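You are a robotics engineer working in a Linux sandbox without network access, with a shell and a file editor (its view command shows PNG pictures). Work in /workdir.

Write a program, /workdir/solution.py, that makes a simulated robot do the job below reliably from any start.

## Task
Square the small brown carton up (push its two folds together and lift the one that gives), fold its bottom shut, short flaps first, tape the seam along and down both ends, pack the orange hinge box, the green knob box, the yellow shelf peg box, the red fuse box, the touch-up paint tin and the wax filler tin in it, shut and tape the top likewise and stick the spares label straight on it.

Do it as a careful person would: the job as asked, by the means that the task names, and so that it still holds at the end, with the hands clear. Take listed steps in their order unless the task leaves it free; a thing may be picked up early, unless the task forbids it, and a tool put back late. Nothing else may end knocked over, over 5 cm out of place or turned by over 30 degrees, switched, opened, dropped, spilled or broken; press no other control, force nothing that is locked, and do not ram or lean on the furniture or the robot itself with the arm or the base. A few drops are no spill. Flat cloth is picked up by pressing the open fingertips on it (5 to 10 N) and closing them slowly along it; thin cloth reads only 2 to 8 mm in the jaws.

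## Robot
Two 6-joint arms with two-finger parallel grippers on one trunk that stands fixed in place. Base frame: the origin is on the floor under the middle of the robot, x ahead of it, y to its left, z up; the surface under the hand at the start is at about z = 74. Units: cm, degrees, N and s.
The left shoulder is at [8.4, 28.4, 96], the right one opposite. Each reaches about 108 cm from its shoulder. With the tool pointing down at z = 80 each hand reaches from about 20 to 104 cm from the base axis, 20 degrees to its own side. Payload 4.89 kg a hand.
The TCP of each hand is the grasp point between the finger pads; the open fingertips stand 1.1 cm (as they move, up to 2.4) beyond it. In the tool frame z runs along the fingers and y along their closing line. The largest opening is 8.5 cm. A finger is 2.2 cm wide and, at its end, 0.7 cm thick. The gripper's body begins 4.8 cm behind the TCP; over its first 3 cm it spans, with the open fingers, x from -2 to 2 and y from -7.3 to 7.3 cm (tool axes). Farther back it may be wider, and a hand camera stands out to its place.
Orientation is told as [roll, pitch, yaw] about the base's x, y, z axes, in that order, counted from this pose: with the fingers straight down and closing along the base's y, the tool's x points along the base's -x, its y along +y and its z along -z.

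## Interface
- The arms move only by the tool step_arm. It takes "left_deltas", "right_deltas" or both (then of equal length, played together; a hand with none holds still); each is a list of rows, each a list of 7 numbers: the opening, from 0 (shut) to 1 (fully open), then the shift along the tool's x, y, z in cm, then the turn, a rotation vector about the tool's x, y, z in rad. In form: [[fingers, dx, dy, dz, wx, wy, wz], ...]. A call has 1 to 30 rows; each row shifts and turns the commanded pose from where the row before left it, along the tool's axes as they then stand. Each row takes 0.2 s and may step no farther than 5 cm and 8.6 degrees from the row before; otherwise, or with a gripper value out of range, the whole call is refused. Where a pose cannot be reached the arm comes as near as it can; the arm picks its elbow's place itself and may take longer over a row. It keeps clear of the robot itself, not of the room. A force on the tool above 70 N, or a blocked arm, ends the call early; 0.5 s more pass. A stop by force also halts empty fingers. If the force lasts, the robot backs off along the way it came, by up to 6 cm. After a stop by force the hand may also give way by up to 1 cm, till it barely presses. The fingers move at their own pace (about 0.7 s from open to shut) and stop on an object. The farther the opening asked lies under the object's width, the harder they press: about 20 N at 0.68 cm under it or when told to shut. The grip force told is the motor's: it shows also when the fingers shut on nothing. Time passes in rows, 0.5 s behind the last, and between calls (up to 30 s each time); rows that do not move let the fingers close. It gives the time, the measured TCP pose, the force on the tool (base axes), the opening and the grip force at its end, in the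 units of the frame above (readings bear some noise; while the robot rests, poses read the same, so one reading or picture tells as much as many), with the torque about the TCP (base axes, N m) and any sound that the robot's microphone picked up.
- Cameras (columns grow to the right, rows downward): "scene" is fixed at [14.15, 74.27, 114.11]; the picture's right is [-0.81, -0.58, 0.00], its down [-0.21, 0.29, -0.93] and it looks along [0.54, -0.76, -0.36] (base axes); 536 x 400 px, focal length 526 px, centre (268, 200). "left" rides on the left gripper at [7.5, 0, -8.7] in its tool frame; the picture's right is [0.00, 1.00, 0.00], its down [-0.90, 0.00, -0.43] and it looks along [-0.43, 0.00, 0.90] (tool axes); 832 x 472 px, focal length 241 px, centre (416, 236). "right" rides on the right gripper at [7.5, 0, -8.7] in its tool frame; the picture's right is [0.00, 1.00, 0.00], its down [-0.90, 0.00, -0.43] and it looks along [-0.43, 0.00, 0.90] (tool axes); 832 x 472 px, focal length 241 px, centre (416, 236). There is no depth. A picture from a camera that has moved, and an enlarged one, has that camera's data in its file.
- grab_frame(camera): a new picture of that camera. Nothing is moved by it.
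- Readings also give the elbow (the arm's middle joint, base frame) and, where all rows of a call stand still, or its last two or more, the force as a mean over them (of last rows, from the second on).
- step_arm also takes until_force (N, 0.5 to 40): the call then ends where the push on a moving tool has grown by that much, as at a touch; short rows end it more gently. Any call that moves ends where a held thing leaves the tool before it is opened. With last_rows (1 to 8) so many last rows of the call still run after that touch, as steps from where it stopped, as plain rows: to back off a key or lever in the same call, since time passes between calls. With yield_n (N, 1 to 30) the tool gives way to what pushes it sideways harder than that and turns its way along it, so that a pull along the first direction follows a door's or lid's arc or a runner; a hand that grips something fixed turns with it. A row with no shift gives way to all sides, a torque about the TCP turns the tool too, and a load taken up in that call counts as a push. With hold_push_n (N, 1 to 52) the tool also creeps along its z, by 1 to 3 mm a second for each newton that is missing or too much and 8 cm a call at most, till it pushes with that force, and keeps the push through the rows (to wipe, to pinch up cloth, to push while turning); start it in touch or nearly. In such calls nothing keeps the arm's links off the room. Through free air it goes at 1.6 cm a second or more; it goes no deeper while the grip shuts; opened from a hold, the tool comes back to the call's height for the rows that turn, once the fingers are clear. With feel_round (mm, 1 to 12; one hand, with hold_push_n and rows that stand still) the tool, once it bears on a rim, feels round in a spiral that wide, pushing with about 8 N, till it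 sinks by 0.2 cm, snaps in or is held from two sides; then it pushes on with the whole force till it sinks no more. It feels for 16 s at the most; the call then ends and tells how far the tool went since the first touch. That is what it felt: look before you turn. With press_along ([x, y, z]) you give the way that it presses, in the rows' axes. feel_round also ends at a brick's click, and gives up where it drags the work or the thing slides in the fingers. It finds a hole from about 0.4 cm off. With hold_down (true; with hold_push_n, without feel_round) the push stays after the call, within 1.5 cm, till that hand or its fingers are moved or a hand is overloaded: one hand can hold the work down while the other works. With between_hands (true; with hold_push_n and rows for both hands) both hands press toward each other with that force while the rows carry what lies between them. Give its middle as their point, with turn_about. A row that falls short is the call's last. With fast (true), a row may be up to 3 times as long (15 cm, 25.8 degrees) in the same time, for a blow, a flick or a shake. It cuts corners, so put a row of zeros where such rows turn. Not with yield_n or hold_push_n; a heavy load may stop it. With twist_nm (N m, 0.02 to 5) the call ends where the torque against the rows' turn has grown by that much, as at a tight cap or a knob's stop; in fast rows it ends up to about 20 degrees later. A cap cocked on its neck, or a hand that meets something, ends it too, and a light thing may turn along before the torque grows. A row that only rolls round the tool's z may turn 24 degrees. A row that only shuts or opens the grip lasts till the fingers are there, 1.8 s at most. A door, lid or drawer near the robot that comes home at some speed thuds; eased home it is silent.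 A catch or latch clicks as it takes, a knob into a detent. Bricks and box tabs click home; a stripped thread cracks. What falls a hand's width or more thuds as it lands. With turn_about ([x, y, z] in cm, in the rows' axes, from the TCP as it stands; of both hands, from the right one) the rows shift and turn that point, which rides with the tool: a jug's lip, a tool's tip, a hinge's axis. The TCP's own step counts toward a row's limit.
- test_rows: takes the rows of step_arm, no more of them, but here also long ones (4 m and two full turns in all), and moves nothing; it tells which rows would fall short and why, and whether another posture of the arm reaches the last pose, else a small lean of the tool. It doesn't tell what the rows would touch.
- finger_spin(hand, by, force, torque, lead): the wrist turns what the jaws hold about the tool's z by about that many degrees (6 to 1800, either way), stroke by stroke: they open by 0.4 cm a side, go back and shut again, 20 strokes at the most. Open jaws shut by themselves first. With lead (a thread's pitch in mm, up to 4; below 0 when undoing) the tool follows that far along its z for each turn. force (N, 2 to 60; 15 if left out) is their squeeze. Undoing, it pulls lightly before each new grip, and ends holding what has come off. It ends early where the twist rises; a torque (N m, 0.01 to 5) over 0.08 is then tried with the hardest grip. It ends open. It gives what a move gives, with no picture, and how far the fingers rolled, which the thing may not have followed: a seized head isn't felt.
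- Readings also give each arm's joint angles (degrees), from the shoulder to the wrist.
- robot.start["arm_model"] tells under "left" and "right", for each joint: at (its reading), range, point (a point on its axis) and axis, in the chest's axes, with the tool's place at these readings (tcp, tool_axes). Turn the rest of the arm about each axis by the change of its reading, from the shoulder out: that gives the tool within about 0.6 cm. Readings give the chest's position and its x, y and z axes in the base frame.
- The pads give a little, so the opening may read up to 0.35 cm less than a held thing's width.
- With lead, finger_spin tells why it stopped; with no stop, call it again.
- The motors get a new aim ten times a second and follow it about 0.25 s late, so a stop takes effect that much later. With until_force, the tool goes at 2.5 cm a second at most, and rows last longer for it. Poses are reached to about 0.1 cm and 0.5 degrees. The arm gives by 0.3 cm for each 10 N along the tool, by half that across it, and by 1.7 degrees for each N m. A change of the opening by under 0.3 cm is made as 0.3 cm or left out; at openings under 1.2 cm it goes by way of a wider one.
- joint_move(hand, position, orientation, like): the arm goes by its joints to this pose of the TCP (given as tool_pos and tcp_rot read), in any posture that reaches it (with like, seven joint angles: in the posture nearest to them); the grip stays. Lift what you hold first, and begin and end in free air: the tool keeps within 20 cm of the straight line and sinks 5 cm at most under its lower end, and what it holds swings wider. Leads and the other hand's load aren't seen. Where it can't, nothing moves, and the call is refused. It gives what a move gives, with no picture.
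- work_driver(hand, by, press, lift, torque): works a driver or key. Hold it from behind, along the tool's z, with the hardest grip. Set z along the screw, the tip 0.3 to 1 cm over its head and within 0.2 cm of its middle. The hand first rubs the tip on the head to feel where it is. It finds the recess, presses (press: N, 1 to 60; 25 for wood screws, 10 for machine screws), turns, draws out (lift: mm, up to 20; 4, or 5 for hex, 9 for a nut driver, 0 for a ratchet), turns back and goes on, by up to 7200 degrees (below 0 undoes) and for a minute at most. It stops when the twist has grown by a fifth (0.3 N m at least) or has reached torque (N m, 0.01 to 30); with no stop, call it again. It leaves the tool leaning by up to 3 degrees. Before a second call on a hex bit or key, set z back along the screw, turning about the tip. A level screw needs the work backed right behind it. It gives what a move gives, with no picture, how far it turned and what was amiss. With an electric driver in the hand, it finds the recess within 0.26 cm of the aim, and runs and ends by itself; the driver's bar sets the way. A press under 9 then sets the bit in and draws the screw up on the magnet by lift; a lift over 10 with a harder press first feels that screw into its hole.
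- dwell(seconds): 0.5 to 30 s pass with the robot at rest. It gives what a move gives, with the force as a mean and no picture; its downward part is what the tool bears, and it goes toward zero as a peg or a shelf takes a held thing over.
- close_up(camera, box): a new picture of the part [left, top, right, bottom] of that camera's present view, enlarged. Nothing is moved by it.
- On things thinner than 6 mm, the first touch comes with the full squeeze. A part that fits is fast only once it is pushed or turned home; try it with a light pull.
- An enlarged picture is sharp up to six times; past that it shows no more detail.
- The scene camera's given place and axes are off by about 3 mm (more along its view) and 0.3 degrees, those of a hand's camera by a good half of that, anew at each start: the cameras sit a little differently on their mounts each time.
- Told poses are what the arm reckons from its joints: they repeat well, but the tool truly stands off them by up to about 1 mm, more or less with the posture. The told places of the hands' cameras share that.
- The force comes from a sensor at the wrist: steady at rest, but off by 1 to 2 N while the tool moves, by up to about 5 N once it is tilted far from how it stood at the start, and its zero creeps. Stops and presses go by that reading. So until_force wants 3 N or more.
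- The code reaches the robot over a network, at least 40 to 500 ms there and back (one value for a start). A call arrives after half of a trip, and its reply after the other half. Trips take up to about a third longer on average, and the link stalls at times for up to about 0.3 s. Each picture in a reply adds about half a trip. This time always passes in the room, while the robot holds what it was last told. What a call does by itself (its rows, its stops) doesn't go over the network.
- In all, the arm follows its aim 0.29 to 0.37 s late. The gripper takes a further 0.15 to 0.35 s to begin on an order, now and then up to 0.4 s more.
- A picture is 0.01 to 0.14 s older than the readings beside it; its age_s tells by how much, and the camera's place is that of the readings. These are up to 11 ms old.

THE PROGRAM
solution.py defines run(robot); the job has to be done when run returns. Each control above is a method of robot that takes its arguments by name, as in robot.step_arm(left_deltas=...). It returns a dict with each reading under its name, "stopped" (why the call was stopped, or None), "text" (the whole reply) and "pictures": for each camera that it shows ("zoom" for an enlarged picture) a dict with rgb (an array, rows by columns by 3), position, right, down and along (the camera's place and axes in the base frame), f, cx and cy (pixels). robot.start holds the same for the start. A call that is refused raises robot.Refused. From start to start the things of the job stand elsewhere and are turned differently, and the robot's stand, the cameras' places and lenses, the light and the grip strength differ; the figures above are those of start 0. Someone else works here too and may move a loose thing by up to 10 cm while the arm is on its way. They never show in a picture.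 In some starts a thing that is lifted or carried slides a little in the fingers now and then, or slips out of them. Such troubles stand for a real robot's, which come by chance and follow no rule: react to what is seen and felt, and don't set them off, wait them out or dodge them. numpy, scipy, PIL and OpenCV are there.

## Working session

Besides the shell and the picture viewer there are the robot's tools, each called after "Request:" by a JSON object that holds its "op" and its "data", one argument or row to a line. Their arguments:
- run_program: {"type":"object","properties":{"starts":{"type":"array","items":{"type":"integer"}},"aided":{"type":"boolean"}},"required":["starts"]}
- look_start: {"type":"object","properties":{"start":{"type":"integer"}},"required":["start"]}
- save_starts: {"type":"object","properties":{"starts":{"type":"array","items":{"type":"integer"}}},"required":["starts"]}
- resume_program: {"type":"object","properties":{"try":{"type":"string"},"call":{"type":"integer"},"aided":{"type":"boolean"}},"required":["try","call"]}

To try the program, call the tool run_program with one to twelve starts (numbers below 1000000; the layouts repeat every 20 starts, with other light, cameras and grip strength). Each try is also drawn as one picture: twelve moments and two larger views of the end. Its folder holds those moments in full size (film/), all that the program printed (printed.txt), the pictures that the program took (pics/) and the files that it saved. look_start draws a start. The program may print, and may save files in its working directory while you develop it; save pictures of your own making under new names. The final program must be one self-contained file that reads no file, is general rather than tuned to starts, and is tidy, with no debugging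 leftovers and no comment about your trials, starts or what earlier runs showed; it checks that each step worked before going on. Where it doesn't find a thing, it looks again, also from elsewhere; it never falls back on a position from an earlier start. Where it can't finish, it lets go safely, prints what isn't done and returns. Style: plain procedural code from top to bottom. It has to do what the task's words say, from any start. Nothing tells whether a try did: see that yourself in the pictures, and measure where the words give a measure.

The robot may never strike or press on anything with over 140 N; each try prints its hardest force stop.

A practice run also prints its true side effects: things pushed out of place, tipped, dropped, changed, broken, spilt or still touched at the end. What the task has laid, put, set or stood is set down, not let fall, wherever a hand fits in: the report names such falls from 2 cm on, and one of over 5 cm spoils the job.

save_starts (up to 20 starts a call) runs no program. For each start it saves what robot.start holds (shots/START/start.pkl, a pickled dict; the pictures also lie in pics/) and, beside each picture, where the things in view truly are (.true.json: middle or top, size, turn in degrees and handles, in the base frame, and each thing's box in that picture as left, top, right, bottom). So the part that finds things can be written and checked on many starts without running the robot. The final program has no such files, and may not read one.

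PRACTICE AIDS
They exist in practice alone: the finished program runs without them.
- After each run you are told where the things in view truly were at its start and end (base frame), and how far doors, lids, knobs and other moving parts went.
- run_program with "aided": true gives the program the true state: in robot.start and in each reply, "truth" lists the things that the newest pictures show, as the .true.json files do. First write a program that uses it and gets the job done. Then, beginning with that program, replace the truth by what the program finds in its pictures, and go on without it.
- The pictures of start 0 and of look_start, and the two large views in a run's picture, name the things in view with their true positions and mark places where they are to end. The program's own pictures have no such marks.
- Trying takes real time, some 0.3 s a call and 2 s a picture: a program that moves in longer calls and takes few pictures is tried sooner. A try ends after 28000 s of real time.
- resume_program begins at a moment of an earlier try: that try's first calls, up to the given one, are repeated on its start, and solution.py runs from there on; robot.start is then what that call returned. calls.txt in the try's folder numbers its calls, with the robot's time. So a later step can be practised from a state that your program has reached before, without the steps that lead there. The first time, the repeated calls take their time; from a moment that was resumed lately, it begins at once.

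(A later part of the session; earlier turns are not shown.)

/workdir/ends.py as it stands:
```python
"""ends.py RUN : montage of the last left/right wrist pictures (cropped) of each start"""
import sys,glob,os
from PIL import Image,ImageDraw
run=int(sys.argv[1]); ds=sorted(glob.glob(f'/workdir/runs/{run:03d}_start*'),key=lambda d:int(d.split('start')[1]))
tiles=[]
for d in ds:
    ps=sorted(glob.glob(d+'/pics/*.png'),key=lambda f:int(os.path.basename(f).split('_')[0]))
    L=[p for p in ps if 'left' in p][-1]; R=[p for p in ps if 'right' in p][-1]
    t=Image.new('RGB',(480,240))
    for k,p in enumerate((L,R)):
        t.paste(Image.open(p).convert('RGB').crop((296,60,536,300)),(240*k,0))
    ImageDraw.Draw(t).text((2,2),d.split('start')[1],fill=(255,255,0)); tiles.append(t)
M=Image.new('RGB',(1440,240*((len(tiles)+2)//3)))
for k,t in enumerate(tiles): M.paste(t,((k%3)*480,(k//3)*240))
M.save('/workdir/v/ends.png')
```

```bash
cd /workdir && cmp solution.py final_078.py && echo same && python3 ends.py 79 && python3 mids.py 79 && grep -c slipped runs/07[89]_start*/printed.txt | grep -v ':0' && cat runs/07[89]_start*/printed.txt | sort | uniq -c
```

```text
same
runs/078_start116/printed.txt:2
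runs/078_start119/printed.txt:2
runs/078_start120/printed.txt:2
runs/078_start121/printed.txt:3
runs/078_start122/printed.txt:1
runs/079_start129/printed.txt:1
runs/079_start130/printed.txt:1
runs/079_start132/printed.txt:2
runs/079_start134/printed.txt:1
     20 The carton is packed, taped and labelled.
      1 Trouble at the step 'pack it': the orange hinge box slipped out of the fingers.
      1 Trouble at the step 'pack it': the red fuse box slipped out of the fingers.
      4 Trouble at the step 'pack it': the touch-up paint tin slipped out of the fingers.
      2 Trouble at the step 'pack it': the wax filler tin slipped out of the fingers.
      1 Trouble at the step 'pack it': the yellow shelf peg box slipped out of the fingers.
      5 Trouble at the step 'tape the bottom': the tape gun slipped out of the fingers.
      1 Trouble at the step 'tape the top': the tape gun slipped out of the fingers.
```

View /workdir/v/ends.png

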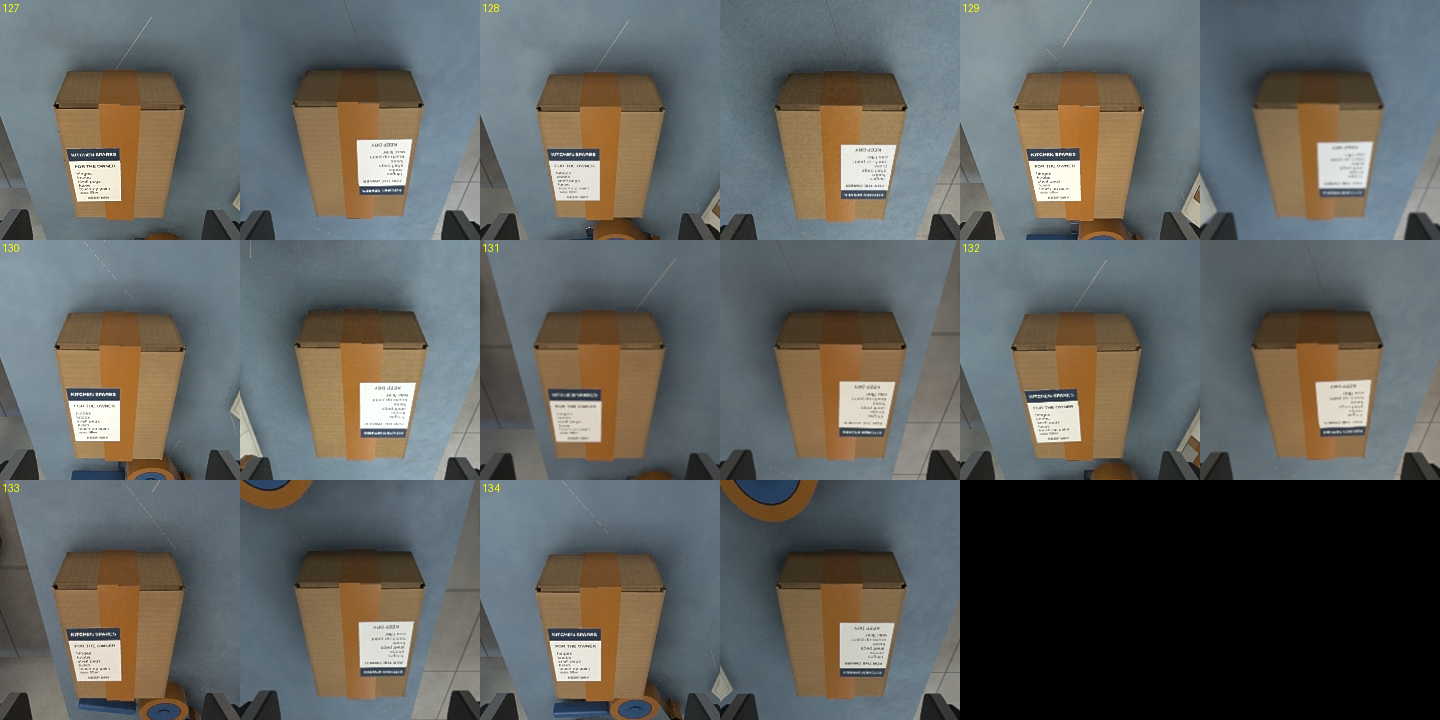

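View /workdir/v/bottom.png

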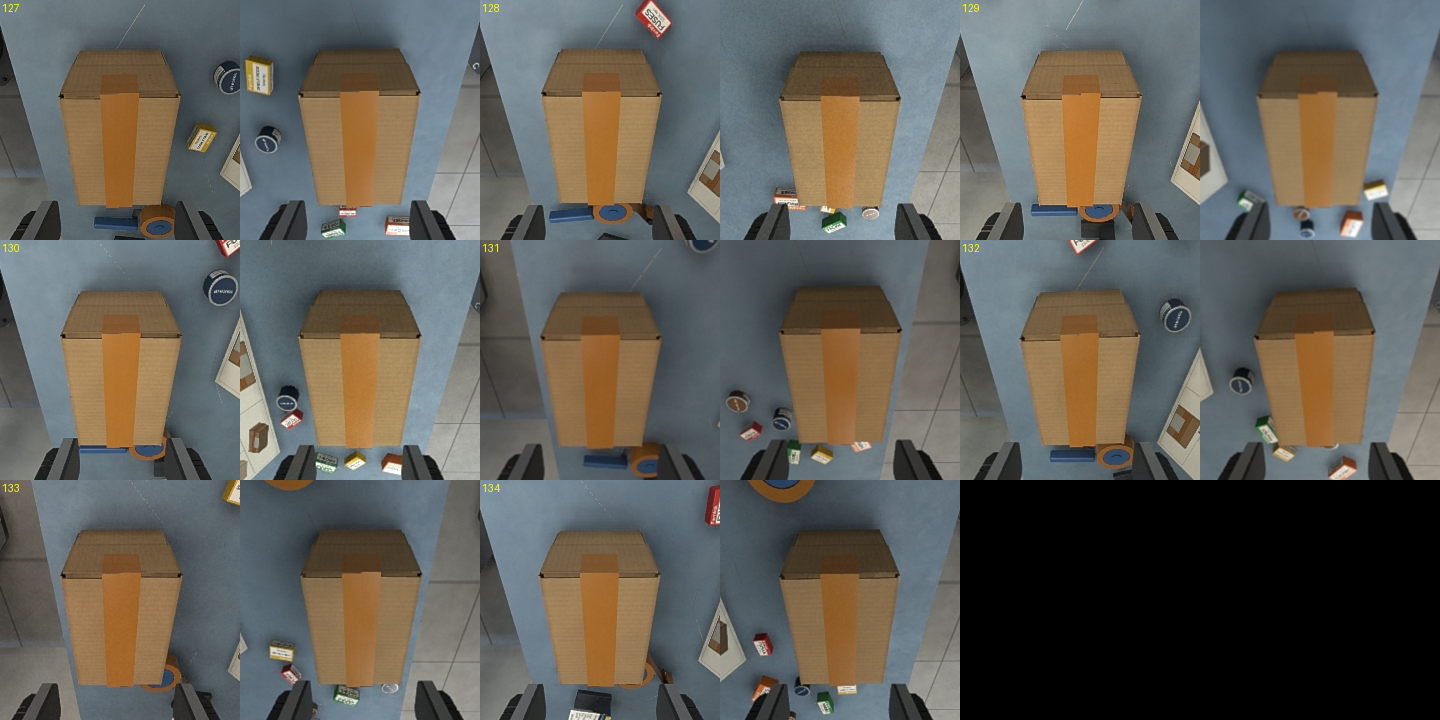

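View /workdir/v/inside.png

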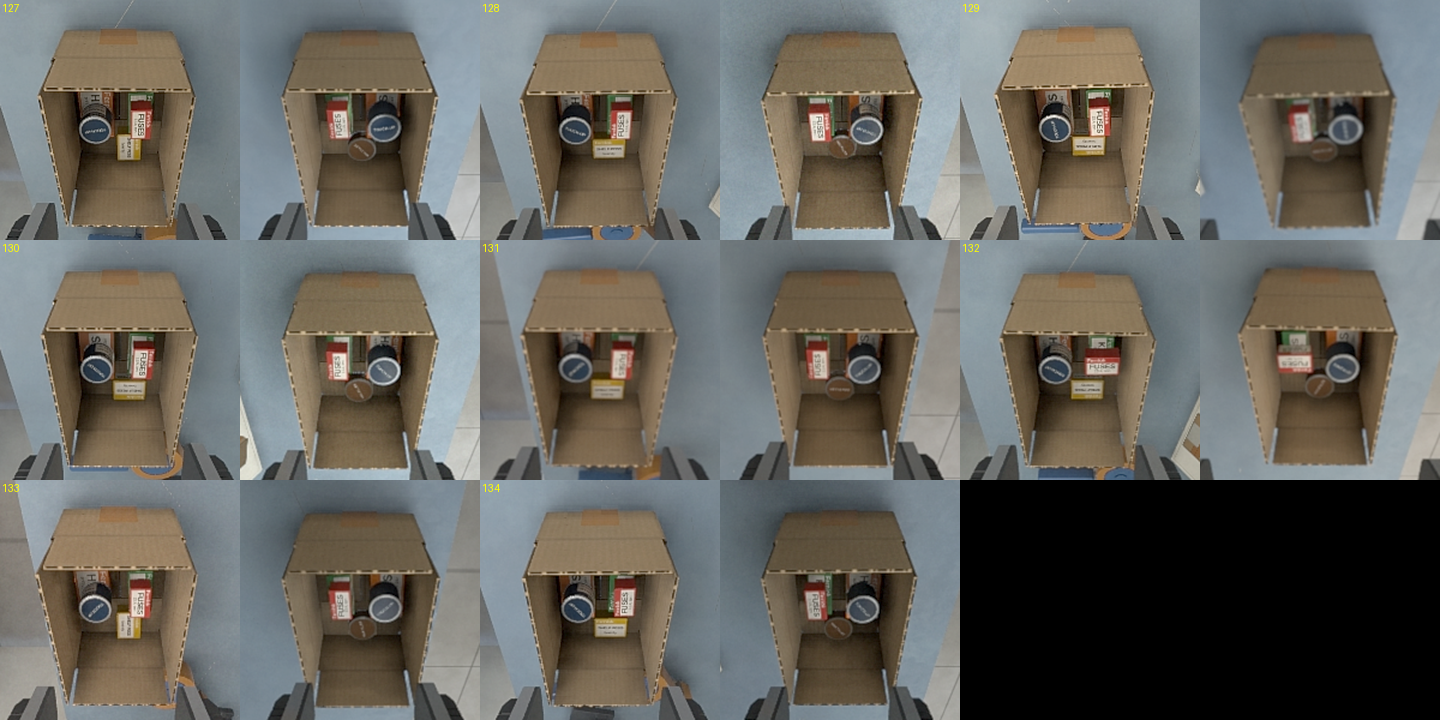

